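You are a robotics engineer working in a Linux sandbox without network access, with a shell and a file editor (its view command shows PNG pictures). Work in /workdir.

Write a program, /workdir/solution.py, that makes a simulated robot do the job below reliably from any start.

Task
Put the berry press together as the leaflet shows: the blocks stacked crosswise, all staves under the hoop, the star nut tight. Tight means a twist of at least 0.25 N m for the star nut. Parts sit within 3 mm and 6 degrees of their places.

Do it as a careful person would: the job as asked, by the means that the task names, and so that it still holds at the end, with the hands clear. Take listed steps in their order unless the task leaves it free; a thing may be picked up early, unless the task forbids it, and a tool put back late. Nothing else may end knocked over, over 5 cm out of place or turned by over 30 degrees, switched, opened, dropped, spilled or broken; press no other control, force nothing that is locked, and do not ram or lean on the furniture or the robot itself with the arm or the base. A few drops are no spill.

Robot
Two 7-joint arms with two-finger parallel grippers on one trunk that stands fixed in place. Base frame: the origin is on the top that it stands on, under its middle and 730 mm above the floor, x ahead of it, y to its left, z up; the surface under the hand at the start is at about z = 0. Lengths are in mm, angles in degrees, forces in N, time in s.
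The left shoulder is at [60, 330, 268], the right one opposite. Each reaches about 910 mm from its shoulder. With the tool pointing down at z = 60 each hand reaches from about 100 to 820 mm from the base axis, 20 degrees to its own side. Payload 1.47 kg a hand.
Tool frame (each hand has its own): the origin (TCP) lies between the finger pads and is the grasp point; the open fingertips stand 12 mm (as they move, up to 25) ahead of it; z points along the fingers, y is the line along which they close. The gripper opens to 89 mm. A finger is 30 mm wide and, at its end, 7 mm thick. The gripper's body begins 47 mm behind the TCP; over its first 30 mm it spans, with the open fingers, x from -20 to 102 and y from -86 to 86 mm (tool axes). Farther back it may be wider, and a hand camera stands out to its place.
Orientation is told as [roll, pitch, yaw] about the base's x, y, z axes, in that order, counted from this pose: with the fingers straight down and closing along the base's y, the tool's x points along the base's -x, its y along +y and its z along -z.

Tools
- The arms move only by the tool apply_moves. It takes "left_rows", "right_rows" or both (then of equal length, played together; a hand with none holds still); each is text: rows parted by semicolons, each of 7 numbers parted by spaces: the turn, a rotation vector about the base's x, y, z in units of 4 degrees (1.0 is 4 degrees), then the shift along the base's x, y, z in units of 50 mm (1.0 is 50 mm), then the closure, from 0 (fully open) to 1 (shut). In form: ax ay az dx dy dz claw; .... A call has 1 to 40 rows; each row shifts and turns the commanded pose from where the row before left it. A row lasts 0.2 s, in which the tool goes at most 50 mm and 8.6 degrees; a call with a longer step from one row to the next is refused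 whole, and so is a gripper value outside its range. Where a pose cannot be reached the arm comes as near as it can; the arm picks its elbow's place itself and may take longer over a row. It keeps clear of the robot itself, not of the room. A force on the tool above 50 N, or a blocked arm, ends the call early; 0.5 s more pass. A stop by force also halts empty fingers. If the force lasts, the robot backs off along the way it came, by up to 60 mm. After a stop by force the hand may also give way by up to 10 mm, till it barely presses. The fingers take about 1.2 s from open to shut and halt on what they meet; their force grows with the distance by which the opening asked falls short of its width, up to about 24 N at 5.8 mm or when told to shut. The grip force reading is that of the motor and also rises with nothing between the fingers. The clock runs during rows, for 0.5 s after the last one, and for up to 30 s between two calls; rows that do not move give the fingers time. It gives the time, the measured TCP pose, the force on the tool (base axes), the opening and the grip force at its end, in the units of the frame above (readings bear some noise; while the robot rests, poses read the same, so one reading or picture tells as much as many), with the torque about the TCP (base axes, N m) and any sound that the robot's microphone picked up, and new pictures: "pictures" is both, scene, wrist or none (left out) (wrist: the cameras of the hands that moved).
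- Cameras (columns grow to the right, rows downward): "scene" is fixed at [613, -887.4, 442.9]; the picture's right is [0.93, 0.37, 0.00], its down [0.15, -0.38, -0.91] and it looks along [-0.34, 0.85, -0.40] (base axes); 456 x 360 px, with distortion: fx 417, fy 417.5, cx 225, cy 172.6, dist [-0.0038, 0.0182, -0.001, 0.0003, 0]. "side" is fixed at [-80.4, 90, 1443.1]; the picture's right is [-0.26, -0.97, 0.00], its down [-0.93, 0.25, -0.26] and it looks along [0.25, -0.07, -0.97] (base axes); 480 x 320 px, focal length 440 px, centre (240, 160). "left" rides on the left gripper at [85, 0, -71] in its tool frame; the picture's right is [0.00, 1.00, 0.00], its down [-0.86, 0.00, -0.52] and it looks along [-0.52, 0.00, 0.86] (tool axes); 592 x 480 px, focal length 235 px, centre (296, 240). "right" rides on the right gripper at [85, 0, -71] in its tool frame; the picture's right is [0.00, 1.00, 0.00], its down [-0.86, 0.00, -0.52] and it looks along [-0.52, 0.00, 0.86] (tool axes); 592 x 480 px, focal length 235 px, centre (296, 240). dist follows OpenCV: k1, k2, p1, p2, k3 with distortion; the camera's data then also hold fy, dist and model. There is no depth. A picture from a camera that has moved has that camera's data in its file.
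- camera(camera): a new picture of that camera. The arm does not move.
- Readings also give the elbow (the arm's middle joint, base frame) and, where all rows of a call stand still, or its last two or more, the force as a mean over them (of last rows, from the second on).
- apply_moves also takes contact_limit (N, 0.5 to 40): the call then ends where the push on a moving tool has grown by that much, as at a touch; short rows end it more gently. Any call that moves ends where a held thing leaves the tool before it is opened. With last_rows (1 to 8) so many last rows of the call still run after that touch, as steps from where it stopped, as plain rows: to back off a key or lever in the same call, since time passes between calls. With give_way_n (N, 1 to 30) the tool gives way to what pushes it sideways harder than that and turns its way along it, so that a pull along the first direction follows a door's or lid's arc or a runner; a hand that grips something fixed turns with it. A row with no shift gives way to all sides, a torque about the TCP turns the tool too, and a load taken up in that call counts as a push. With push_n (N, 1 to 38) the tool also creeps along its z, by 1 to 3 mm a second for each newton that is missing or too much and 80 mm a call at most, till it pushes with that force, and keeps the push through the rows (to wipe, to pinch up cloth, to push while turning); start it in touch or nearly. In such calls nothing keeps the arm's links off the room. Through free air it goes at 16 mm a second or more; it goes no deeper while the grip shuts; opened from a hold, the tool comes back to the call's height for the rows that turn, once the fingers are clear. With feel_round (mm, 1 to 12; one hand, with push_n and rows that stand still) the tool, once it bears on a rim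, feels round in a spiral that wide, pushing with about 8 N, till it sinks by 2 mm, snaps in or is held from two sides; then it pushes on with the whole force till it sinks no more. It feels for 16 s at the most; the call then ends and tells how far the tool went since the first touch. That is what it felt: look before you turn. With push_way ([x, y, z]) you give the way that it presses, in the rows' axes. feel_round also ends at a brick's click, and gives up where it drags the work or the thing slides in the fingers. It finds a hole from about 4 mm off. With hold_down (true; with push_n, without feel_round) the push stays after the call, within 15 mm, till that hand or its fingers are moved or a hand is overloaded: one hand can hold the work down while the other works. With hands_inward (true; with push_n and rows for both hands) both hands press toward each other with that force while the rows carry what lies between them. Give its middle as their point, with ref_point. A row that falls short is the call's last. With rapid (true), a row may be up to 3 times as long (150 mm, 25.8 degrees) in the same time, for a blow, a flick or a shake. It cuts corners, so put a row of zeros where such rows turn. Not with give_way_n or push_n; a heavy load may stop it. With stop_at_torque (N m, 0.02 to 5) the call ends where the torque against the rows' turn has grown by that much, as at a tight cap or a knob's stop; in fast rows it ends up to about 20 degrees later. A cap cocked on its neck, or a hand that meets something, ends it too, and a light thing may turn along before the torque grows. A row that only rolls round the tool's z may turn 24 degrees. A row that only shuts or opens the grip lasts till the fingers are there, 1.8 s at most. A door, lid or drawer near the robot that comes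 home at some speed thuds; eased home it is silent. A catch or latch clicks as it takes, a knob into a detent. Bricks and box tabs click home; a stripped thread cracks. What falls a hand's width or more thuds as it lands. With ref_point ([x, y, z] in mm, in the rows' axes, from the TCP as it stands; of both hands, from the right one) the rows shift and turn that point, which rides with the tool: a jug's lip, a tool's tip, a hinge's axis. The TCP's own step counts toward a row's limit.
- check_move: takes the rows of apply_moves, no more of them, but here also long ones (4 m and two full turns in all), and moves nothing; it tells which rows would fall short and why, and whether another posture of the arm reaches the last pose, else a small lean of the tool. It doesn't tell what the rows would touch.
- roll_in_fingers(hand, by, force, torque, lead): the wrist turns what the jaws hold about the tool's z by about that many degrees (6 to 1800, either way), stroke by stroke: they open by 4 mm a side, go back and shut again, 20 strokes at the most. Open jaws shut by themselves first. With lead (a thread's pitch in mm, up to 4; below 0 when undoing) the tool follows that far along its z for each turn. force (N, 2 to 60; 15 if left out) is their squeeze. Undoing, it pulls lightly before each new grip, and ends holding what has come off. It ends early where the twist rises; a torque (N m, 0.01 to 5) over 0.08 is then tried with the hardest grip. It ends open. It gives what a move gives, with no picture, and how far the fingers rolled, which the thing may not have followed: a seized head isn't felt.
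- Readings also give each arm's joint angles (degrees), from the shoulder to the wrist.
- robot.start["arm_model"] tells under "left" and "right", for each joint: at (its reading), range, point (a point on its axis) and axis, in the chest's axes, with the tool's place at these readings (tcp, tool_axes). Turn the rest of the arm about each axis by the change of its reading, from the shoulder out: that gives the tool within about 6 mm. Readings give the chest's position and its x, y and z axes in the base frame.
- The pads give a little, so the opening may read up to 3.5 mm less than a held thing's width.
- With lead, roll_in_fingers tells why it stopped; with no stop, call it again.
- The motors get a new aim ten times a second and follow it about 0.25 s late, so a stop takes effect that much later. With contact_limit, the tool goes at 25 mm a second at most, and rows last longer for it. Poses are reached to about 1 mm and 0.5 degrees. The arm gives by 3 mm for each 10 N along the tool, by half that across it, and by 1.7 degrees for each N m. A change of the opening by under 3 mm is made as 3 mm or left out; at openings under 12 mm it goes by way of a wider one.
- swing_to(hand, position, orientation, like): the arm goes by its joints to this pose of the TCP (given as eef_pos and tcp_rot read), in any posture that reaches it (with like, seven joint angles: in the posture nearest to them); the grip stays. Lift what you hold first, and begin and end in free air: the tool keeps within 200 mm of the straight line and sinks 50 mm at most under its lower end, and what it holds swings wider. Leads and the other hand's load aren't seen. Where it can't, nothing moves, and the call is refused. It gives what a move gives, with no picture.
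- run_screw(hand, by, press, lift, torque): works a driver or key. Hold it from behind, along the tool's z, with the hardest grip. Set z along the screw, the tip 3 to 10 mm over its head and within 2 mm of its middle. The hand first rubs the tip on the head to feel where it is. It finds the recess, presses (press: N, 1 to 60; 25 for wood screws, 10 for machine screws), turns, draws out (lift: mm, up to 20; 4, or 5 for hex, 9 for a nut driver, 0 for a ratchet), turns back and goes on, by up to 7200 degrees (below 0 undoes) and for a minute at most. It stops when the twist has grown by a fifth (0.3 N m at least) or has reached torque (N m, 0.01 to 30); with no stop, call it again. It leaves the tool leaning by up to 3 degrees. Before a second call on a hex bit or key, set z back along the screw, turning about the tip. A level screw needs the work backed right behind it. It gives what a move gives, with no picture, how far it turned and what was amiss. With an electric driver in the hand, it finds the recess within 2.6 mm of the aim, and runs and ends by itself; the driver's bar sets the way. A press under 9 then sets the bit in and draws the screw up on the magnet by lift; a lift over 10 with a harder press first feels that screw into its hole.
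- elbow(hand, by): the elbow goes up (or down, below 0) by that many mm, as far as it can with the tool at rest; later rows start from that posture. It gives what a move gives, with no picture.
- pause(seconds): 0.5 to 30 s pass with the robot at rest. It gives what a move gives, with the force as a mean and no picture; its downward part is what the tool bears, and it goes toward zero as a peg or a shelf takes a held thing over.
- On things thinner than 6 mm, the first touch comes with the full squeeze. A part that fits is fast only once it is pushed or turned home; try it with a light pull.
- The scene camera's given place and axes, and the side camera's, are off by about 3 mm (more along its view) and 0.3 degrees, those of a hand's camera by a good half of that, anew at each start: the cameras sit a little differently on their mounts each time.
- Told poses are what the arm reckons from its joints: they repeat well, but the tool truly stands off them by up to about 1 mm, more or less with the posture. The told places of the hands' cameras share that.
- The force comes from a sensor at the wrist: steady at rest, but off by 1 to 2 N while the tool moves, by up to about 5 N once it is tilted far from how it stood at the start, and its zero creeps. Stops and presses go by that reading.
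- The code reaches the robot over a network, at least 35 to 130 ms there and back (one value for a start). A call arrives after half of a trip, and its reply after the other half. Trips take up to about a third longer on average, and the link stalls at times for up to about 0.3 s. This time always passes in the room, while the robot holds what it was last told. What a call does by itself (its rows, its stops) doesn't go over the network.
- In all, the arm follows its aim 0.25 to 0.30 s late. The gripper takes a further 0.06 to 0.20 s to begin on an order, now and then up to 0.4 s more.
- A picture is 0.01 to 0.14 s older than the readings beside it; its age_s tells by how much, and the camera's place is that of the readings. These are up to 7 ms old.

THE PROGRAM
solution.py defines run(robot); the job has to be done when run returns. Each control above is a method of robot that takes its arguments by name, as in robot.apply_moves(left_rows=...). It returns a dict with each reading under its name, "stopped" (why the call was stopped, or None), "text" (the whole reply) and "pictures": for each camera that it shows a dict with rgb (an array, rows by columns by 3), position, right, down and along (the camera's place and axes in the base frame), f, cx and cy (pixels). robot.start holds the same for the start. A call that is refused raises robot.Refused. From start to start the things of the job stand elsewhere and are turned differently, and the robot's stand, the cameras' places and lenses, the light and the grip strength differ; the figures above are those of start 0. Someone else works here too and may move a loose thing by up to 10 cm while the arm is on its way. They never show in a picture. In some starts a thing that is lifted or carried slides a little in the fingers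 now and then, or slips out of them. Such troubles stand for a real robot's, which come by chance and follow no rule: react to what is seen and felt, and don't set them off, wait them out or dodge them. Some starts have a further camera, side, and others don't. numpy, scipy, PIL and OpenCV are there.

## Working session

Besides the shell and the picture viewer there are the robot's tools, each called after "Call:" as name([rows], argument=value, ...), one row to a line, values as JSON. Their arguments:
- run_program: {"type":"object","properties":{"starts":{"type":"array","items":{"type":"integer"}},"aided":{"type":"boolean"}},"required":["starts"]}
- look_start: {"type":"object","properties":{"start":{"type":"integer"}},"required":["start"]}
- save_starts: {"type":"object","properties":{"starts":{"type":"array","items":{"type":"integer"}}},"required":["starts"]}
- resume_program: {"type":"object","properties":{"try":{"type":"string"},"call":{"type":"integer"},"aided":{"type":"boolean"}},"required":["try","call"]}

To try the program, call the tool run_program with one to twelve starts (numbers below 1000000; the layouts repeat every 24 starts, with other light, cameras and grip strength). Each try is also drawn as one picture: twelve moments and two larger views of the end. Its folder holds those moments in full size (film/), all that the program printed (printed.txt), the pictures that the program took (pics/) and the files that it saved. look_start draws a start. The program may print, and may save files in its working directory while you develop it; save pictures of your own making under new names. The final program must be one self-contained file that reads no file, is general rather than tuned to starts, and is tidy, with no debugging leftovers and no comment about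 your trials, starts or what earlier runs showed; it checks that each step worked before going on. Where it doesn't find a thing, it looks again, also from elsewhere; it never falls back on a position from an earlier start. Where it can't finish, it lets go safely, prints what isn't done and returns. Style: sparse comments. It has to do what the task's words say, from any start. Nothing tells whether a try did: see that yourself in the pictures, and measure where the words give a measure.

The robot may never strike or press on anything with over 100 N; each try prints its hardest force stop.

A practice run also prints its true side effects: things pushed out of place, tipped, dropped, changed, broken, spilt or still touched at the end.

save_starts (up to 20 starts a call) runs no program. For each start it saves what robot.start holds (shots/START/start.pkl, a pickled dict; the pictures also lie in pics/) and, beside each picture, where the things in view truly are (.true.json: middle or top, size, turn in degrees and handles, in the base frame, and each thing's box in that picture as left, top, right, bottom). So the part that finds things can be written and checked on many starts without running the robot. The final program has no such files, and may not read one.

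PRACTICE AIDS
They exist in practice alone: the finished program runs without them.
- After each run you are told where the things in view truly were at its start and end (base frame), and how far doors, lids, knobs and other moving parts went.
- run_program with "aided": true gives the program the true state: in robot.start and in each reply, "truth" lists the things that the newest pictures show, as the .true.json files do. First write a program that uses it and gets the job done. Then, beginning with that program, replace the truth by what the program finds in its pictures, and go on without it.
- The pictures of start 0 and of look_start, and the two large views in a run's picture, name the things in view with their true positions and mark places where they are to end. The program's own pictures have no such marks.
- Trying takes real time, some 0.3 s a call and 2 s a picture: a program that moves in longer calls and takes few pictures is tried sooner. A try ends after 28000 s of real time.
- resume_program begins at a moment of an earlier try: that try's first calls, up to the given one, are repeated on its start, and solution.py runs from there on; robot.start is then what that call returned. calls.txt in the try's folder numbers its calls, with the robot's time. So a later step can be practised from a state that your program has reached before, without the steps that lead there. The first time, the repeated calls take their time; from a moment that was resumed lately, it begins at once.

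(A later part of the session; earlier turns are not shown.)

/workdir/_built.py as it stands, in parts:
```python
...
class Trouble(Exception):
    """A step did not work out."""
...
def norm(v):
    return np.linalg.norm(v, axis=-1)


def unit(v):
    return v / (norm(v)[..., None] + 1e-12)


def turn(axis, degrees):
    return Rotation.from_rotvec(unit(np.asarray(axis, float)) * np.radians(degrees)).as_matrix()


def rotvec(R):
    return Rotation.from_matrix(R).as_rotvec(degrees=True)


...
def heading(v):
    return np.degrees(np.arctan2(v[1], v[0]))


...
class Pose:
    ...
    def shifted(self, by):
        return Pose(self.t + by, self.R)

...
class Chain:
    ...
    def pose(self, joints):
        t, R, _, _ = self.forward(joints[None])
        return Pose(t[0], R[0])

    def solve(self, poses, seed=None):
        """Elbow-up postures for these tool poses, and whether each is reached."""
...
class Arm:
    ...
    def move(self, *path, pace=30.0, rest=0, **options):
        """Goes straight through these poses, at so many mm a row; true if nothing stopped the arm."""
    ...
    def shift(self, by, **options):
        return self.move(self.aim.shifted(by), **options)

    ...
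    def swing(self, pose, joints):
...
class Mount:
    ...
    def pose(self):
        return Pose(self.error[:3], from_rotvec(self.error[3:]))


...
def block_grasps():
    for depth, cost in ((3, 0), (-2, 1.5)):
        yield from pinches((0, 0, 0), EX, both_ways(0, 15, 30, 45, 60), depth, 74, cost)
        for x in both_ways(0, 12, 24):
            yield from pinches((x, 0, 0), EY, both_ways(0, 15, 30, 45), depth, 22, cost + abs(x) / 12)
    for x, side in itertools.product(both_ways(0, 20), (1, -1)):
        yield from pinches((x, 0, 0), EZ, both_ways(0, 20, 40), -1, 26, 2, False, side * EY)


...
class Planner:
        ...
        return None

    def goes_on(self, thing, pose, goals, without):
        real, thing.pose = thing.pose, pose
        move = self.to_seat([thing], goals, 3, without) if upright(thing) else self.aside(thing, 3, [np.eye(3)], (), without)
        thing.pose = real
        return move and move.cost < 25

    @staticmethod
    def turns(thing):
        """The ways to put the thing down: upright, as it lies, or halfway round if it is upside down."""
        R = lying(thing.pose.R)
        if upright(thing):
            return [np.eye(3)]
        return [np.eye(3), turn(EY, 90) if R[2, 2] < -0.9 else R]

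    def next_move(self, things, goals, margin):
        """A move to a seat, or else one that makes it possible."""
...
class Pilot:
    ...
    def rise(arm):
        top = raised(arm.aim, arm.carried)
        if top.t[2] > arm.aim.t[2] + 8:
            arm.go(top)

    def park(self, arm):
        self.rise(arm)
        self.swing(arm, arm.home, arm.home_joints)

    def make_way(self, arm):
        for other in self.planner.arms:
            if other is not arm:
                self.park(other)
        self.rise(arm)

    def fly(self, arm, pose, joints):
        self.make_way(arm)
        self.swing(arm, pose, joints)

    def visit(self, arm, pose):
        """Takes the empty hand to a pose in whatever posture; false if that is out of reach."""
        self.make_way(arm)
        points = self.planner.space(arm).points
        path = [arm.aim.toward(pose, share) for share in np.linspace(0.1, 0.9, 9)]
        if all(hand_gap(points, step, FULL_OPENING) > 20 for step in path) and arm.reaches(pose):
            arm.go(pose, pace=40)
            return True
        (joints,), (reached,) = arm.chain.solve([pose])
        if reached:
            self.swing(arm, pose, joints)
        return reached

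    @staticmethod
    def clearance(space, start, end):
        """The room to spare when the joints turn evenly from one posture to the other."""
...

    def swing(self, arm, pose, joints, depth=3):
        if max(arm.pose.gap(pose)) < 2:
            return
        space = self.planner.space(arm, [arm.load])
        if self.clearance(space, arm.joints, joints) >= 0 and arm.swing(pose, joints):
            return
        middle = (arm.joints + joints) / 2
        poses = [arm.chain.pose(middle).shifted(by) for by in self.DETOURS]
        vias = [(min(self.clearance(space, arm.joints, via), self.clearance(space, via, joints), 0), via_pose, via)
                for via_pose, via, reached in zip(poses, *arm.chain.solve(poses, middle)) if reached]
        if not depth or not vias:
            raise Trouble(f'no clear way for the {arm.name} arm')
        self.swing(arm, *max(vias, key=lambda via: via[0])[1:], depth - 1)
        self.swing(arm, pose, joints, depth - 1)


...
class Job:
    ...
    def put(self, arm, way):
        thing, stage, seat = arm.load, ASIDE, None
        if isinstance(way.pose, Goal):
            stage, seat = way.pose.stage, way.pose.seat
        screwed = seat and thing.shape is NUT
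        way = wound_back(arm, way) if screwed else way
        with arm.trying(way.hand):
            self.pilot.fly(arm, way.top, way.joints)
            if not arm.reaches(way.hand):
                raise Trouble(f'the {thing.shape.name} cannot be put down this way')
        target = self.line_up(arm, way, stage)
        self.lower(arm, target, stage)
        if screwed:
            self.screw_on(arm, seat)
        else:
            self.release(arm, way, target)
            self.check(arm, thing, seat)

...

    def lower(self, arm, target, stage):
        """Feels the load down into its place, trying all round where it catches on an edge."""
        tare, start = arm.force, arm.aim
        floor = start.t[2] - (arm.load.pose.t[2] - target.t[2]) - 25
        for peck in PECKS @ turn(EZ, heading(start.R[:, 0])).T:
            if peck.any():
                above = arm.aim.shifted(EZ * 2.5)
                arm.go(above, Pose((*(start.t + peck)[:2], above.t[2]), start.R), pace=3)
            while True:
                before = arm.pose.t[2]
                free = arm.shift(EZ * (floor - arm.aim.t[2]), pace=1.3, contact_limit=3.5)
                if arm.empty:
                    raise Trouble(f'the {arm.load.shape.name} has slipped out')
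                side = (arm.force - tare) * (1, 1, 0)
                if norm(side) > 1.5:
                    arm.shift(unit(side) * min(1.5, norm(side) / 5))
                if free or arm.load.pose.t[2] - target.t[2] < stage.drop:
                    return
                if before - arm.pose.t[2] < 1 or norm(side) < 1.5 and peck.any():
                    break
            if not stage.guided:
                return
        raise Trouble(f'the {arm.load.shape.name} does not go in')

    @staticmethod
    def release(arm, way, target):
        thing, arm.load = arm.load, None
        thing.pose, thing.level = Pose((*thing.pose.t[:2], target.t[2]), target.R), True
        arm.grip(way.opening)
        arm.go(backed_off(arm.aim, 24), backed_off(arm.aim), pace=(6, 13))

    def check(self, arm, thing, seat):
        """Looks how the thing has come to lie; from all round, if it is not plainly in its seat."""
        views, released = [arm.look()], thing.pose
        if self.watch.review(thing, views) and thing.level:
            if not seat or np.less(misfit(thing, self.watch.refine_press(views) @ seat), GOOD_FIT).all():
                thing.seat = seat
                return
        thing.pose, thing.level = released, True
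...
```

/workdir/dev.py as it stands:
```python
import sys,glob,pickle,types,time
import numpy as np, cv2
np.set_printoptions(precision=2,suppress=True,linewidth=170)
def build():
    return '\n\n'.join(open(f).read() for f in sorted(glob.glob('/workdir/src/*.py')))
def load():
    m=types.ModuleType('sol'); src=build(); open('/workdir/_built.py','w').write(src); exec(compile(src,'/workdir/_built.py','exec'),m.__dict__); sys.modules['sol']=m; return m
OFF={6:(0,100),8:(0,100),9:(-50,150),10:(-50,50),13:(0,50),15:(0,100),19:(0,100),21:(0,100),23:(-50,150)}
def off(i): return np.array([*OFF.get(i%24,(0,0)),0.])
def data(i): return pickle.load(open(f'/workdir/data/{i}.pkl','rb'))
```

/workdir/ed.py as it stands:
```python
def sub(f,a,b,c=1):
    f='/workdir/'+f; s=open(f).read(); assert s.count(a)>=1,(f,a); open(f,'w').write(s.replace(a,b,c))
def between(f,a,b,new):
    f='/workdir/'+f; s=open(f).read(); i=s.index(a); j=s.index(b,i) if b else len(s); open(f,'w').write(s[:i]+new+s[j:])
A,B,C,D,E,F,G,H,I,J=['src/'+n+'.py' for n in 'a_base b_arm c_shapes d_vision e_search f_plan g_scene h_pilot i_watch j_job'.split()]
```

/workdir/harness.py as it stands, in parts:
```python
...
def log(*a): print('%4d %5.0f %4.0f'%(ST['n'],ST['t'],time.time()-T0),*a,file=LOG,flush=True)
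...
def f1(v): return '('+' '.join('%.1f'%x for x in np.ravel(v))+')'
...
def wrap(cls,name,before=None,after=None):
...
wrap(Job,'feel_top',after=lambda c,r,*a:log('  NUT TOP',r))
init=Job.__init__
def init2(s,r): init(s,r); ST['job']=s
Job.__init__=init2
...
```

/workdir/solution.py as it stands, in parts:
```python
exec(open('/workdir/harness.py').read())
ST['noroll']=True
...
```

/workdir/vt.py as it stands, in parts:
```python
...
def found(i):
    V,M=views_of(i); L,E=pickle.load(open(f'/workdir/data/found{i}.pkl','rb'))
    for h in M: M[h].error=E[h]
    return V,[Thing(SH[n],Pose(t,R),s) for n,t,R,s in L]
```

```bash
cd /workdir && ./lg 027_start0 566 636 all | cut -c1-165; ./lg 027_start2 400 414 all | cut -c1-165
```

```text
 566   996 1042       . apply l (365.2 103.6 110.7) (0.0 0.0 60.9) F (-0.9 0.4 -0.4) op 12.2 j7 -83 
 567   999 1046       . apply l (365.2 103.1 269.3) (0.0 0.1 60.8) F (-0.5 0.0 -0.7) op 12.2 j7 -83 
 568  1003 1051       . swing l (319.3 -15.4 270.9) (-0.2 0.1 -162.3) F (-0.3 0.3 -0.7) op 12.2 j7 71 
 570  1003 1051    load stave (319.2 -14.9 218.4) y-162.0 t0.2 sc0.45L in hand (-0.2 -0.3 -0.1) (-0.0 0.0 -0.3) ERR(1.2 -0.9 0.4) true y18.0 t180
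 570  1003 1051    press moved (-0.6 -0.9 0.0) 0.10 (338.1 -76.8 8.0 -0.0 0.1 0.0)
 571  1008 1057       . apply l (319.1 -16.1 159.2) (-0.2 0.1 -162.3) F (-0.4 0.3 -0.8) op 12.2 j7 71 
 572  1008 1057    load stave (318.7 -15.8 107.0) y-162.1 t0.2 sc0.37L in hand (-0.3 0.1 -0.3) (0.0 0.0 0.1) ERR(1.7 0.2 0.0) true y18.0 t180
 572  1008 1057    press moved (1.2 0.5 0.0) 0.19 (339.4 -76.3 7.8 -0.0 0.1 0.2)
 573  1010 1058       . apply l (320.2 -15.9 159.7) (0.4 -0.3 -161.8) F (-0.5 0.1 -1.0) op 12.2 j7 71 
 574  1012 1062       . apply l (320.2 -15.7 154.5) (0.3 -0.4 -161.8) F (-0.4 0.5 -0.2) op 12.2 j7 71 stopped in row 7 (left hand): TOUCH
 575  1013 1066       . apply l (320.3 -15.8 154.5) (0.3 -0.4 -161.8) F (-0.6 0.4 -0.2) op 12.2 j7 71 stopped in row 3 (left hand): TOUCH
 576  1014 1067       . apply l (321.2 -15.3 157.2) (0.3 -0.3 -161.8) F (-0.6 0.3 -0.6) op 12.2 j7 70 
 577  1016 1070       . apply l (321.5 -14.9 152.1) (0.3 -0.3 -161.8) F (-0.3 0.5 -1.0) op 12.2 j7 70 stopped in row 6 (left hand): TOUCH
 578  1017 1073       . apply l (318.3 -16.0 155.4) (0.3 -0.3 -161.8) F (-0.5 -0.1 -0.8) op 12.2 j7 71 
 579  1018 1075       . apply l (318.2 -16.5 154.5) (0.3 -0.4 -161.8) F (-0.8 0.2 0.0) op 12.2 j7 71 stopped in row 3 (left hand): TOUCH
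 580  1019 1077       . apply l (319.2 -14.7 156.6) (0.3 -0.3 -161.8) F (-0.7 0.1 -0.6) op 12.2 j7 71 
 581  1021 1080       . apply l (319.3 -14.8 154.5) (0.3 -0.4 -161.8) F (-0.5 0.1 0.1) op 12.2 j7 71 stopped in row 5 (left hand): TOUCH
 582  1022 1082       . apply l (320.0 -17.1 156.4) (0.3 -0.3 -161.8) F (-0.4 0.2 -0.8) op 12.2 j7 71 
 583  1023 1085       . apply l (320.2 -16.8 154.4) (0.3 -0.4 -161.8) F (-0.7 0.4 -0.3) op 12.2 j7 71 stopped in row 4 (left hand): TOUCH
 584  1025 1088       . apply l (322.0 -15.1 157.4) (0.4 -0.3 -161.8) F (-0.3 0.2 -0.6) op 12.2 j7 70 
 585  1029 1097       . apply l (322.4 -14.5 138.3) (0.3 -0.3 -161.8) F (-0.3 0.5 0.0) op 12.2 j7 70 stopped in row 17 (left hand): TOUCH
 585  1029 1098   LOWER  calls 12 height 0.1 side (2.7 0.9)
 586  1030 1100       . apply l (322.5 -14.5 138.3) (0.3 -0.3 -161.8) F (-0.3 0.4 -0.5) op 23.9 j7 70 
 587  1032 1101       . apply l (322.2 -15.2 188.9) (0.4 -0.3 -161.8) F (-0.7 0.0 -0.7) op 23.9 j7 70 
 588  1032 1102    refine stave (320.0 -15.4 86.0) y-162.2 t0.1 sc0.46L moved (-1.8 -0.6 0.0) 0.4 ERR(-1.0 -1.4 0.0) true y18.0 t180 True
 588  1032 1102    press moved (-0.3 -0.2 0.0) 0.08 (339.0 -76.5 7.9 -0.0 0.1 0.1)
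 588  1032 1102   CHECK stave (320.0 -15.4 86.0) y-162.2 t0.1 sc0.46L seated (1.0 0.3) ERR(-1.0 -1.4 0.0) true y18.0 t180 
 588  1032 1102 PLAN hoop 0.5s hoop (359.4 -392.5 17.2) y-0.0 t0.0 sc0.89L right final to (339.0 -76.5 126.2) gap 30.0 3.7 cost 0.5 0.0 5.7 w 23 op 45 35 tilt 0 0
 589  1035 1104       . swing l (270.0 469.9 350.1) (0.1 -0.1 -80.1) F (-0.4 0.0 -0.3) op 23.9 j7 66 
 590  1038 1106       . swing r (385.7 -332.2 195.3) (0.1 0.0 156.0) F (0.2 0.1 -0.3) op 42.9 j7 23 
 593  1043 1109       . apply r (385.9 -332.9 85.2) (0.1 0.0 156.0) F (0.1 0.1 0.0) op 46.0 j7 23 
 594  1043 1110    refine hoop (360.3 -392.7 17.4) y-24.0 t0.0 sc0.87L moved (1.0 -0.1 0.2) 0.0  
 595  1046 1112       . apply r (386.8 -332.7 34.9) (0.1 0.0 156.0) F (0.1 0.2 0.0) op 46.0 j7 24 
 596  1048 1115       . apply r (386.8 -332.5 35.0) (-0.1 0.0 156.1) F (0.1 0.9 -0.3) op 21.7 j7 23 
 597  1052 1121       . apply r (387.3 -332.0 193.9) (-0.1 0.0 156.0) F (0.2 0.0 -2.8) op 21.7 j7 23 
 598  1054 1123       . swing r (396.0 -43.3 202.4) (0.0 0.2 120.2) F (0.2 0.2 -2.9) op 21.3 j7 100 
 600  1054 1124    load hoop (339.2 -76.9 185.5) y-59.9 t0.3 sc0.58L in hand (0.2 0.1 -0.5) (-0.1 -0.1 0.0) 
 600  1054 1124    press moved (1.9 1.2 0.0) 0.02 (341.0 -75.3 7.8 0.1 0.1 0.1)
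 601  1056 1127       . apply r (398.3 -41.9 168.7) (0.0 0.2 120.2) F (0.0 0.0 -2.6) op 21.3 j7 100 
 602  1056 1127    load hoop (341.0 -76.3 151.7) y-59.9 t0.4 sc0.63L in hand (0.4 0.8 0.0) (-0.0 0.2 -0.0) 
 602  1056 1127    press moved (-0.2 -0.2 0.0) 0.04 (340.8 -75.5 7.8 0.1 0.0 0.1)
 603  1057 1128       . apply r (398.2 -41.6 169.1) (-0.3 -0.3 120.2) F (0.2 0.0 -2.7) op 21.3 j7 100 
 604  1062 1140       . apply r (398.5 -41.3 147.0) (-0.3 -0.2 120.2) F (0.2 0.1 -2.2) op 21.3 j7 100 stopped in row 21 (right hand): TOUCH
 604  1062 1140   LOWER  calls 1 height -0.3 side (0.0 0.0)
 605  1063 1143       . apply r (398.3 -41.3 147.0) (-0.3 -0.2 120.2) F (0.1 0.0 -0.1) op 35.3 j7 100 
 606  1065 1144       . apply r (398.0 -41.6 197.2) (-0.3 -0.3 120.2) F (0.0 0.2 -0.3) op 35.3 j7 100 
 607  1065 1144    refine hoop (341.8 -74.7 129.9) y-60.0 t0.1 sc0.76L moved (0.6 0.8 -0.1) 0.1  True
 607  1065 1144    press moved (0.1 0.1 0.0) 0.03 (340.9 -75.3 8.1 0.0 0.0 0.1)
 607  1065 1144   CHECK hoop (341.8 -74.7 129.9) y-60.0 t0.1 sc0.76L seated (1.1 0.1)  
 607  1065 1144 PLAN star nut 0.0s star nut (282.2 -263.8 31.9) y-1.7 t3.3 sc0.47 left final to (340.9 -75.3 132.1) gap 30.0 30.0 cost 1.5 0.0 0.6 w 44 op 66 56 tilt
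 608  1068 1146       . swing r (270.1 -470.5 349.6) (-0.2 0.0 80.1) F (0.4 0.1 -0.2) op 35.3 j7 66 
 609  1071 1148       . swing l (280.2 -265.0 224.3) (-0.5 3.2 178.4) F (-0.6 0.5 -0.7) op 23.9 j7 70 
 612  1076 1151       . apply l (281.1 -264.6 113.7) (-0.5 3.2 178.5) F (-0.1 0.2 -0.4) op 66.5 j7 72 
 613  1076 1152    refine star nut (281.6 -264.2 32.1) y178.4 t3.5 sc0.42 moved (-0.6 -0.5 0.2) 0.2  
 614  1080 1154       . apply l (280.0 -264.7 63.7) (-0.5 3.2 178.5) F (-0.4 0.4 -0.4) op 66.5 j7 72 
 615  1082 1159       . apply l (279.8 -264.8 64.0) (-0.6 3.6 178.6) F (-0.5 0.6 -0.4) op 43.3 j7 72 
 616  1084 1164       . apply l (278.9 -265.0 224.0) (-0.6 3.5 178.5) F (-0.5 0.3 -2.3) op 43.3 j7 71 
 617  1087 1166       . swing l (341.1 -75.2 237.4) (-0.2 0.2 -85.2) F (-0.7 0.5 -1.7) op 43.3 j7 150 
 619  1087 1167    load star nut (340.7 -74.9 205.2) y-85.5 t0.1 sc0.34 in hand (0.4 -0.3 0.3) (-0.0 -0.0 0.1) 
 619  1087 1167    press moved (-1.5 -1.2 0.0) 0.15 (339.4 -76.5 7.9 -0.0 0.0 -0.1)
 620  1090 1169       . apply l (340.3 -76.5 195.0) (-0.2 0.2 -85.2) F (-0.3 0.1 -1.3) op 43.3 j7 150 
 621  1090 1170    load star nut (339.8 -75.8 162.6) y-85.5 t0.1 sc0.34 in hand (0.5 -0.1 0.2) (-0.0 -0.0 0.0) 
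 621  1090 1170    press moved (0.1 0.3 0.0) 0.02 (339.5 -76.2 8.0 0.0 -0.0 -0.0)
 622  1091 1171       . apply l (339.3 -76.9 195.7) (-0.1 0.2 -85.3) F (-0.3 0.3 -1.3) op 43.3 j7 150 
 623  1093 1175       . apply l (339.7 -77.5 190.0) (-0.1 0.2 -85.2) F (-0.2 0.2 -0.5) op 43.3 j7 150 stopped in row 7 (left hand): TOUCH
 624  1094 1181       . apply l (339.6 -77.5 190.0) (-0.1 0.2 -85.2) F (-0.1 0.2 -0.4) op 43.3 j7 150 stopped in row 3 (left hand): TOUCH
 625  1095 1183       . apply l (339.8 -75.4 192.8) (-0.1 0.1 -85.2) F (-0.5 0.4 -1.7) op 43.3 j7 150 
 626  1097 1187       . apply l (339.7 -75.3 189.1) (-0.1 0.2 -85.2) F (-0.4 0.5 -1.8) op 43.3 j7 150 stopped in row 5 (left hand): TOUCH
 627  1098 1189       . apply l (339.7 -78.3 191.2) (-0.2 0.2 -85.3) F (-0.4 0.1 -1.7) op 43.3 j7 150 
 628  1099 1192       . apply l (340.0 -78.6 190.1) (-0.1 0.2 -85.2) F (-0.4 0.4 -0.4) op 43.3 j7 150 stopped in row 4 (left hand): TOUCH
 629  1100 1195       . apply l (338.3 -77.8 192.3) (-0.1 0.2 -85.3) F (-0.6 0.1 -1.5) op 43.3 j7 150 
 630  1102 1199       . apply l (338.5 -77.6 190.1) (-0.1 0.2 -85.2) F (-0.5 0.6 -0.3) op 43.3 j7 150 stopped in row 5 (left hand): TOUCH
 631  1103 1201       . apply l (341.6 -76.6 191.8) (-0.2 0.2 -85.2) F (-0.4 0.4 -2.1) op 43.3 j7 150 
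 632  1104 1205       . apply l (341.6 -77.2 189.9) (-0.2 0.2 -85.2) F (-0.6 0.1 -0.1) op 43.3 j7 150 stopped in row 5 (left hand): TOUCH
 633  1106 1208       . apply l (339.6 -75.0 192.5) (-0.2 0.2 -85.3) F (-0.4 0.4 -1.9) op 43.3 j7 150 
 634  1108 1213       . apply l (339.9 -74.2 186.1) (-0.1 0.2 -85.2) F (-0.4 0.2 -0.4) op 43.3 j7 150 stopped in row 7 (left hand): TOUCH
 634  1108 1213   LOWER  calls 12 height 12.6 side (-0.2 2.8)
 635  1116 1253       . apply l (340.8 -75.3 184.2) (-0.4 0.2 4.8) F (0.5 -3.4 3.3) op 43.3 j7 -118 
 636  1117 1258       . apply l (340.8 -75.3 184.3) (-0.4 0.2 4.7) F (1.8 -3.1 -1.0) op 43.3 j7 -118 stopped in row 3 (left hand): TOUCH
 636  1117 1258 ABORT nut engaged
 636  1117 1258 END undone [] robot time 1195
 400   618  589       . apply l (469.5 84.6 271.4) (0.0 -0.1 90.0) F (0.3 -0.3 0.4) op 11.8 j7 -59 
 401   620  592       . swing l (358.8 -14.5 271.5) (0.2 0.1 162.0) F (0.3 -0.2 0.0) op 11.8 j7 30 
 403   620  592    load stave (358.0 -14.8 212.4) y161.8 t0.2 sc0.38L in hand (-0.2 0.3 6.3) (-0.0 0.0 0.3) ERR(-1.0 -0.8 -1.6) true y-18.0 t0
 403   620  592    press moved (0.1 0.2 0.0) 0.14 (339.5 -75.5 8.2 -0.0 0.1 0.1)
 404   625  597       . apply l (360.4 -13.8 166.5) (0.1 -0.1 162.4) F (0.3 -0.3 0.1) op 11.8 j7 31 
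 405   625  597    load stave (359.2 -13.8 107.7) y162.2 t0.1 sc0.48L in hand (-0.3 -0.1 -0.3) (-0.0 0.0 -0.0) ERR(-0.8 -0.8 -2.3) true y-18.0 t0
 405   625  597    press moved (0.3 0.1 0.0) 0.03 (339.8 -75.4 8.1 -0.0 0.1 0.1)
 406   626  598       . apply l (360.6 -15.0 166.9) (0.1 0.0 162.4) F (0.2 -0.4 0.2) op 11.8 j7 32 
 407   629  602       . apply l (360.6 -15.2 157.6) (0.1 -0.1 162.4) F (0.0 0.0 0.7) op 11.8 j7 32 stopped in row 10 (left hand): TOUCH
 408   630  606       . apply l (360.7 -15.2 157.5) (0.1 -0.2 162.4) F (-0.4 0.1 0.7) op 11.8 j7 32 stopped in row 3 (left hand): TOUCH
 409   631  608       . apply l (362.0 -15.1 159.9) (0.1 0.0 162.5) F (0.2 -0.3 0.0) op 11.8 j7 32 
 410   632  611       . apply l (362.0 -15.4 159.2) (0.1 0.0 162.4) F (0.0 0.0 0.7) op 11.8 j7 32 stopped in row 4 (left hand): TOUCH
 411   633  612       . apply l (359.7 -15.4 161.9) (0.1 0.0 162.4) F (0.3 -0.1 0.1) op 11.8 j7 32 
 412   637  621       . apply l (359.6 -14.9 143.1) (0.1 -0.1 162.4) F (0.1 -0.1 1.1) op 11.8 j7 32 stopped in row 17 (left hand): TOUCH
 412   637  621   LOWER  calls 6 height -2.0 side (-1.3 0.4)
 413   638  623       . apply l (359.6 -14.8 143.0) (0.1 -0.1 162.4) F (0.3 -0.1 0.5) op 24.1 j7 32 
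 414   640  624       . apply l (359.8 -15.1 193.1) (0.1 -0.1 162.4) F (0.1 -0.3 0.3) op 24.1 j7 31 
```

```bash
cd /workdir && python3 - <<'EOF'
from ed import *
between(J,"    def lower(self, arm, target, stage):","    @staticmethod\n    def release",'''    def lower(self, arm, target, stage):
        """Feels the load down into its place, trying all round where it catches on an edge."""
        tare, start = arm.force, arm.aim
        floor = start.t[2] - (arm.load.pose.t[2] - target.t[2]) - 25
        touches = []
        for peck in PECKS @ turn(EZ, heading(start.R[:, 0])).T:
            if touches:
                arm.go(*(Pose((*xy, max(touches) + 2.5), start.R) for xy in (arm.aim.t[:2], (start.t + peck)[:2])), pace=3)
            for _ in range(4):
                self.touch_down(arm, floor)
                side = (arm.force - tare) * (1, 1, 0)
                if norm(side) > 1.5:
                    arm.shift(unit(side) * min(1.5, norm(side) / 5))
                if arm.load.pose.t[2] - target.t[2] < stage.drop:
                    return
                touches.append(arm.pose.t[2])
                if touches[-1] > min(touches[:-1], default=np.inf) - 1 and norm(side) < 1.5:
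                    break
            if not stage.guided:
                return
        raise Trouble(f'the {arm.load.shape.name} does not go in')

    @staticmethod
    def touch_down(arm, floor):
        arm.shift(EZ * (floor - arm.aim.t[2]), pace=1.3, contact_limit=3.5)
        if arm.empty:
            raise Trouble(f'the {arm.load.shape.name} has slipped out')

    def trim(self, arm, target):
        """Sets the load down anew as long as the hand has come down beside its aim."""
        for _ in range(3):
            error = (target.t - arm.load.pose.t) * (1, 1, 0)
            if norm(error) < 0.8:
                return
            arm.move(arm.aim.shifted(2 * EZ), arm.aim.shifted(2 * EZ + 0.8 * error), pace=2, contact_limit=5)
            self.touch_down(arm, arm.aim.t[2] - 8)

''')
sub(J,"        self.lower(arm, target, stage)\n","        self.lower(arm, target, stage)\n        if seat and not stage.guided:\n            self.trim(arm, target)\n")
sub(F,"depth, 22, cost + abs(x) / 12)","depth, 22, cost + abs(x) / 8, abs(x) < 20)")
between(H,"    def park(self, arm):","    def make_way",'''    def park(self, arm):
        self.rise(arm)
        if not self.swing(arm, arm.home, arm.home_joints):
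            raise Trouble(f'no clear way back for the {arm.name} arm')

''')
between(H,"    def fly(self, arm, pose, joints):","    def visit",'''    def fly(self, arm, pose, joints):
        self.make_way(arm)
        if not self.swing(arm, pose, joints, 1):
            self.park(arm)
            if not self.swing(arm, pose, joints, 2):
                raise Trouble(f'no clear way for the {arm.name} arm')

''')
sub(H,'''        if reached:
            self.swing(arm, pose, joints)
        return reached
''','''        return reached and self.swing(arm, pose, joints, 2)
''')
between(H,"    def swing(self, arm, pose, joints, depth=3):",None,'''    def swing(self, arm, pose, joints, depth=3):
        """Goes there by the joints, with detours where needed; false if no way is found."""
        space = self.planner.space(arm, [arm.load])
        if max(arm.pose.gap(pose)) < 2 or self.clearance(space, arm.joints, joints) >= 0 and arm.swing(pose, joints):
            return True
        middle = (arm.joints + joints) / 2
        poses = [arm.chain.pose(middle).shifted(by) for by in self.DETOURS]
        vias = [(min(self.clearance(space, arm.joints, via), self.clearance(space, via, joints), 0), via_pose, via)
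                for via_pose, via, reached in zip(poses, *arm.chain.solve(poses, middle)) if reached]
        if not depth or not vias:
            return False
        return self.swing(arm, *max(vias, key=lambda via: via[0])[1:], depth - 1) and self.swing(arm, pose, joints, depth - 1)
''')
sub('harness.py',"init=Job.__init__\n",'''AIM=open('aim.txt','w')
wrap(Arm,'move',after=lambda c,r,a,*p,**k:print(ST['n'],a.name,int(r is True),int('contact_limit' in k),int(bool(a.load)),*np.round(np.r_[a.aim.t,a.pose.t-a.aim.t,rotvec(a.pose.R@a.aim.R.T)],2),file=AIM,flush=True))
wrap(Job,'trim',lambda j,arm,t:(ST['n'],arm.load.pose.t-t.t),lambda c,r,j,arm,t:log('  TRIM',ST['n']-c[0],f1(c[1]),f1(arm.load.pose.t-t.t)))
init=Job.__init__
''')
EOF
python3 -c "import dev; dev.load()"
```

```text
(no output)
```

Call:
run_program(starts=[3,4,5,6], aided=true)

```text
start 3: the program ran to its end; ended at 810 s after 451 calls; force stops 0; side effects: none; picture: runs/028_start3/film.png
truly, at the start (base frame, mm): round strainer middle [360.0, 110.0, 18.0], turned -90.0 degrees; half pressing plate middle [391.0, 260.0, 16.0], turned -90.0 degrees; half pressing plate middle [291.0, 264.0, 16.0], turned 80.0 degrees; press block middle [48.0, 242.0, 13.0], turned -34.0 degrees; press block middle [154.0, -33.0, 11.0], turned 84.0 degrees; press block middle [150.0, -187.0, 17.0], turned 136.0 degrees; press block middle [159.0, -406.0, 18.0], turned -175.0 degrees; red thrust disc middle [390.0, -245.0, 13.0], turned -90.0 degrees; basket stave middle [506.0, -66.0, 58.0], turned 36.0 degrees; basket stave middle [552.0, 118.0, 6.0], turned -142.0 degrees; basket stave middle [541.0, 239.0, 50.0], turned 11.0 degrees; basket stave middle [538.0, 353.0, 50.0],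 turned 125.0 degrees; basket stave middle [542.0, 289.0, 50.0], turned 45.0 degrees; basket stave middle [532.0, -130.0, 50.0], turned -88.0 degrees; basket stave middle [519.0, -206.0, 50.0], turned 88.0 degrees; basket stave middle [433.0, -296.0, 58.0], turned -174.0 degrees
truly, at the end (base frame, mm): round strainer middle [340.0, -75.0, 46.0], turned 134.0 degrees; half pressing plate middle [367.0, -75.0, 48.0], turned -89.0 degrees; half pressing plate middle [315.0, -74.0, 48.0], turned 90.0 degrees; press block middle [48.0, 242.0, 13.0], turned -34.0 degrees; press block middle [340.0, -53.0, 69.0], turned 0.0 degrees; press block middle [341.0, -96.0, 69.0], turned 0.0 degrees; press block middle [361.0, -75.0, 95.0], turned 90.0 degrees; red thrust disc middle [390.0, -245.0, 13.0], turned -90.0 degrees; basket stave middle [506.0, -66.0, 58.0], turned 36.0 degrees; basket stave middle [552.0, 118.0, 6.0], turned -142.0 degrees; basket stave middle [541.0, 239.0, 50.0], turned 11.0 degrees; basket stave middle [538.0, 353.0, 50.0], turned 125.0 degrees; basket stave middle [542.0, 289.0, 50.0], turned 45.0 degrees; basket stave middle [532.0, -130.0, 50.0], turned -88.0 degrees; basket stave middle [519.0, -206.0, 50.0], turned 88.0 degrees; basket stave middle [433.0, -296.0, 58.0], turned -174.0 degrees
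ABORT 6 seated, best 6

start 4: the program ran to its end; ended at 1156 s after 730 calls; force stops 0; side effects: none; picture: runs/028_start4/film.png
truly, at the start (base frame, mm): round strainer middle [360.0, 110.0, 18.0], turned -90.0 degrees; half pressing plate middle [359.0, 351.0, 15.0], turned -9.0 degrees; half pressing plate middle [239.0, 213.0, 16.0], turned -167.0 degrees; press block middle [223.0, 310.0, 21.0], turned -153.0 degrees; press block middle [153.0, 29.0, 11.0], turned 99.0 degrees; press block middle [156.0, -54.0, 18.0], turned 25.0 degrees; press block middle [137.0, -415.0, 13.0], turned -87.0 degrees; red thrust disc middle [392.0, -262.0, 13.0], turned 156.0 degrees; basket stave middle [509.0, -31.0, 58.0], turned -120.0 degrees; basket stave middle [527.0, 50.0, 50.0], turned 53.0 degrees; basket stave middle [578.0, 292.0, 6.0], turned 81.0 degrees; basket stave middle [576.0, 263.0, 16.0], turned 128.0 degrees; basket stave middle [441.0, 287.0, 58.0], turned 73.0 degrees; basket stave middle [507.0, -233.0, 58.0], turned -32.0 degrees; basket stave middle [499.0, -141.0, 58.0], turned 138.0 degrees; basket stave middle [492.0, -504.0, 50.0], turned 179.0 degrees
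truly, at the end (base frame, mm): round strainer middle [340.0, -75.0, 46.0], turned 127.0 degrees; half pressing plate middle [315.0, -74.0, 48.0], turned 90.0 degrees; half pressing plate middle [366.0, -75.0, 48.0], turned -90.0 degrees; press block middle [339.0, -96.0, 69.0], turned -180.0 degrees; press block middle [361.0, -74.0, 95.0], turned -90.0 degrees; press block middle [340.0, -54.0, 69.0], turned 0.0 degrees; press block middle [319.0, -75.0, 95.0], turned -89.0 degrees; red thrust disc middle [341.0, -74.0, 113.0], turned -115.0 degrees; basket stave middle [360.0, -136.0, 86.0], turned -162.0 degrees; basket stave middle [392.0, -37.0, 86.0], turned -54.0 degrees; basket stave middle [579.0, 287.0, 6.0], turned 74.0 degrees; basket stave middle [288.0, -112.0, 86.0], turned 126.0 degrees; basket stave middle [359.0, -14.0, 86.0], turned -18.0 degrees; basket stave middle [320.0, -135.0, 86.0], turned -18.0 degrees; basket stave middle [391.0, -113.0, 86.0], turned -126.0 degrees; basket stave middle [404.0, -75.0, 86.0], turned -90.0 degrees
ABORT 17 seated, best 17

start 5: the program ran to its end; ended at 1125 s after 688 calls; force stops 0; side effects: press nut is still touched; picture: runs/028_start5/film.png
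truly, at the start (base frame, mm): round strainer middle [338.0, 114.0, 18.0], turned -61.0 degrees; half pressing plate middle [400.0, 353.0, 15.0], turned -41.0 degrees; half pressing plate middle [306.0, 260.0, 16.0], turned -90.0 degrees; press block middle [207.0, 294.0, 21.0], turned -64.0 degrees; press block middle [100.0, 91.0, 13.0], turned 12.0 degrees; press block middle [166.0, -235.0, 19.0], turned -167.0 degrees; press block middle [220.0, -395.0, 21.0], turned -90.0 degrees; red thrust disc middle [390.0, -245.0, 13.0], turned -90.0 degrees; basket stave middle [536.0, -134.0, 50.0], turned -74.0 degrees; basket stave middle [479.0, -64.0, 58.0], turned -157.0 degrees; basket stave middle [533.0, 149.0, 50.0], turned 82.0 degrees; basket stave middle [430.0, 243.0, 58.0], turned 46.0 degrees; basket stave middle [574.0, 228.0, 16.0], turned -2.0 degrees; basket stave middle [529.0, -195.0, 50.0], turned -135.0 degrees; basket stave middle [470.0, -289.0, 58.0], turned -90.0 degrees; basket stave middle [470.0, -343.0, 58.0], turned -90.0 degrees
truly, at the end (base frame, mm): round strainer middle [341.0, -75.0, 46.0], turned 172.0 degrees; half pressing plate middle [315.0, -74.0, 48.0], turned 90.0 degrees; half pressing plate middle [366.0, -76.0, 48.0], turned -91.0 degrees; press block middle [341.0, -54.0, 69.0], turned 0.0 degrees; press block middle [340.0, -95.0, 69.0], turned 180.0 degrees; press block middle [360.0, -76.0, 95.0], turned 90.0 degrees; press block middle [318.0, -76.0, 95.0], turned -90.0 degrees; red thrust disc middle [340.0, -75.0, 113.0], turned -59.0 degrees; basket stave middle [288.0, -37.0, 86.0], turned -126.0 degrees; basket stave middle [360.0, -136.0, 86.0], turned -162.0 degrees; basket stave middle [392.0, -37.0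, 86.0], turned 126.0 degrees; basket stave middle [359.0, -14.0, 86.0], turned -19.0 degrees; basket stave middle [288.0, -112.0, 86.0], turned -54.0 degrees; basket stave middle [321.0, -136.0, 86.0], turned 163.0 degrees; basket stave middle [391.0, -112.0, 86.0], turned -126.0 degrees; basket stave middle [320.0, -14.0, 86.0], turned 18.0 degrees
ABORT nut engaged

start 6: the program ran to its end; ended at 1278 s after 715 calls; force stops 0; side effects: press nut is still touched; picture: runs/028_start6/film.png
truly, at the start (base frame, mm): round strainer middle [360.0, 210.0, 18.0], turned -90.0 degrees; half pressing plate middle [393.0, 419.0, 16.0], turned 92.0 degrees; half pressing plate middle [306.0, 360.0, 16.0], turned -90.0 degrees; press block middle [189.0, 398.0, 21.0], turned -67.0 degrees; press block middle [148.0, -58.0, 11.0], turned 113.0 degrees; press block middle [82.0, -163.0, 13.0], turned -126.0 degrees; press block middle [172.0, -275.0, 19.0], turned 63.0 degrees; red thrust disc middle [366.0, -155.0, 13.0], turned -180.0 degrees; basket stave middle [566.0, 199.0, 16.0], turned 106.0 degrees; basket stave middle [498.0, 133.0, 58.0], turned 24.0 degrees; basket stave middle [335.0, 465.0, 50.0], turned 58.0 degrees; basket stave middle [574.0, 450.0, 6.0], turned -84.0 degrees; basket stave middle [580.0, 328.0, 6.0], turned 53.0 degrees; basket stave middle [492.0, -28.0, 58.0], turned -143.0 degrees; basket stave middle [562.0, -84.0, 45.0], turned -26.0 degrees; basket stave middle [577.0, -403.0, 6.0], turned 52.0 degrees
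truly, at the end (base frame, mm): round strainer middle [340.0, 25.0, 46.0], turned -105.0 degrees; half pressing plate middle [314.0, 25.0, 48.0], turned 89.0 degrees; half pressing plate middle [366.0, 25.0, 48.0], turned -90.0 degrees; press block middle [340.0, 46.0, 69.0], turned 0.0 degrees; press block middle [361.0, 26.0, 95.0], turned -90.0 degrees; press block middle [340.0, 5.0, 69.0], turned 0.0 degrees; press block middle [319.0, 26.0, 95.0], turned -90.0 degrees; red thrust disc middle [340.0, 25.0, 113.0], turned -165.0 degrees; basket stave middle [404.0, 26.0, 86.0], turned 90.0 degrees; basket stave middle [392.0, 63.0, 86.0], turned -54.0 degrees; basket stave middle [360.0, 86.0, 86.0], turned -18.0 degrees; basket stave middle [320.0, -35.0, 86.0], turned -18.0 degrees; basket stave middle [320.0, 86.0, 86.0], turned -162.0 degrees; basket stave middle [359.0, -36.0, 86.0], turned -162.0 degrees; basket stave middle [288.0, -13.0, 86.0], turned 125.0 degrees; basket stave middle [276.0, 26.0, 86.0], turned -91.0 degrees
ABORT nut engaged
```

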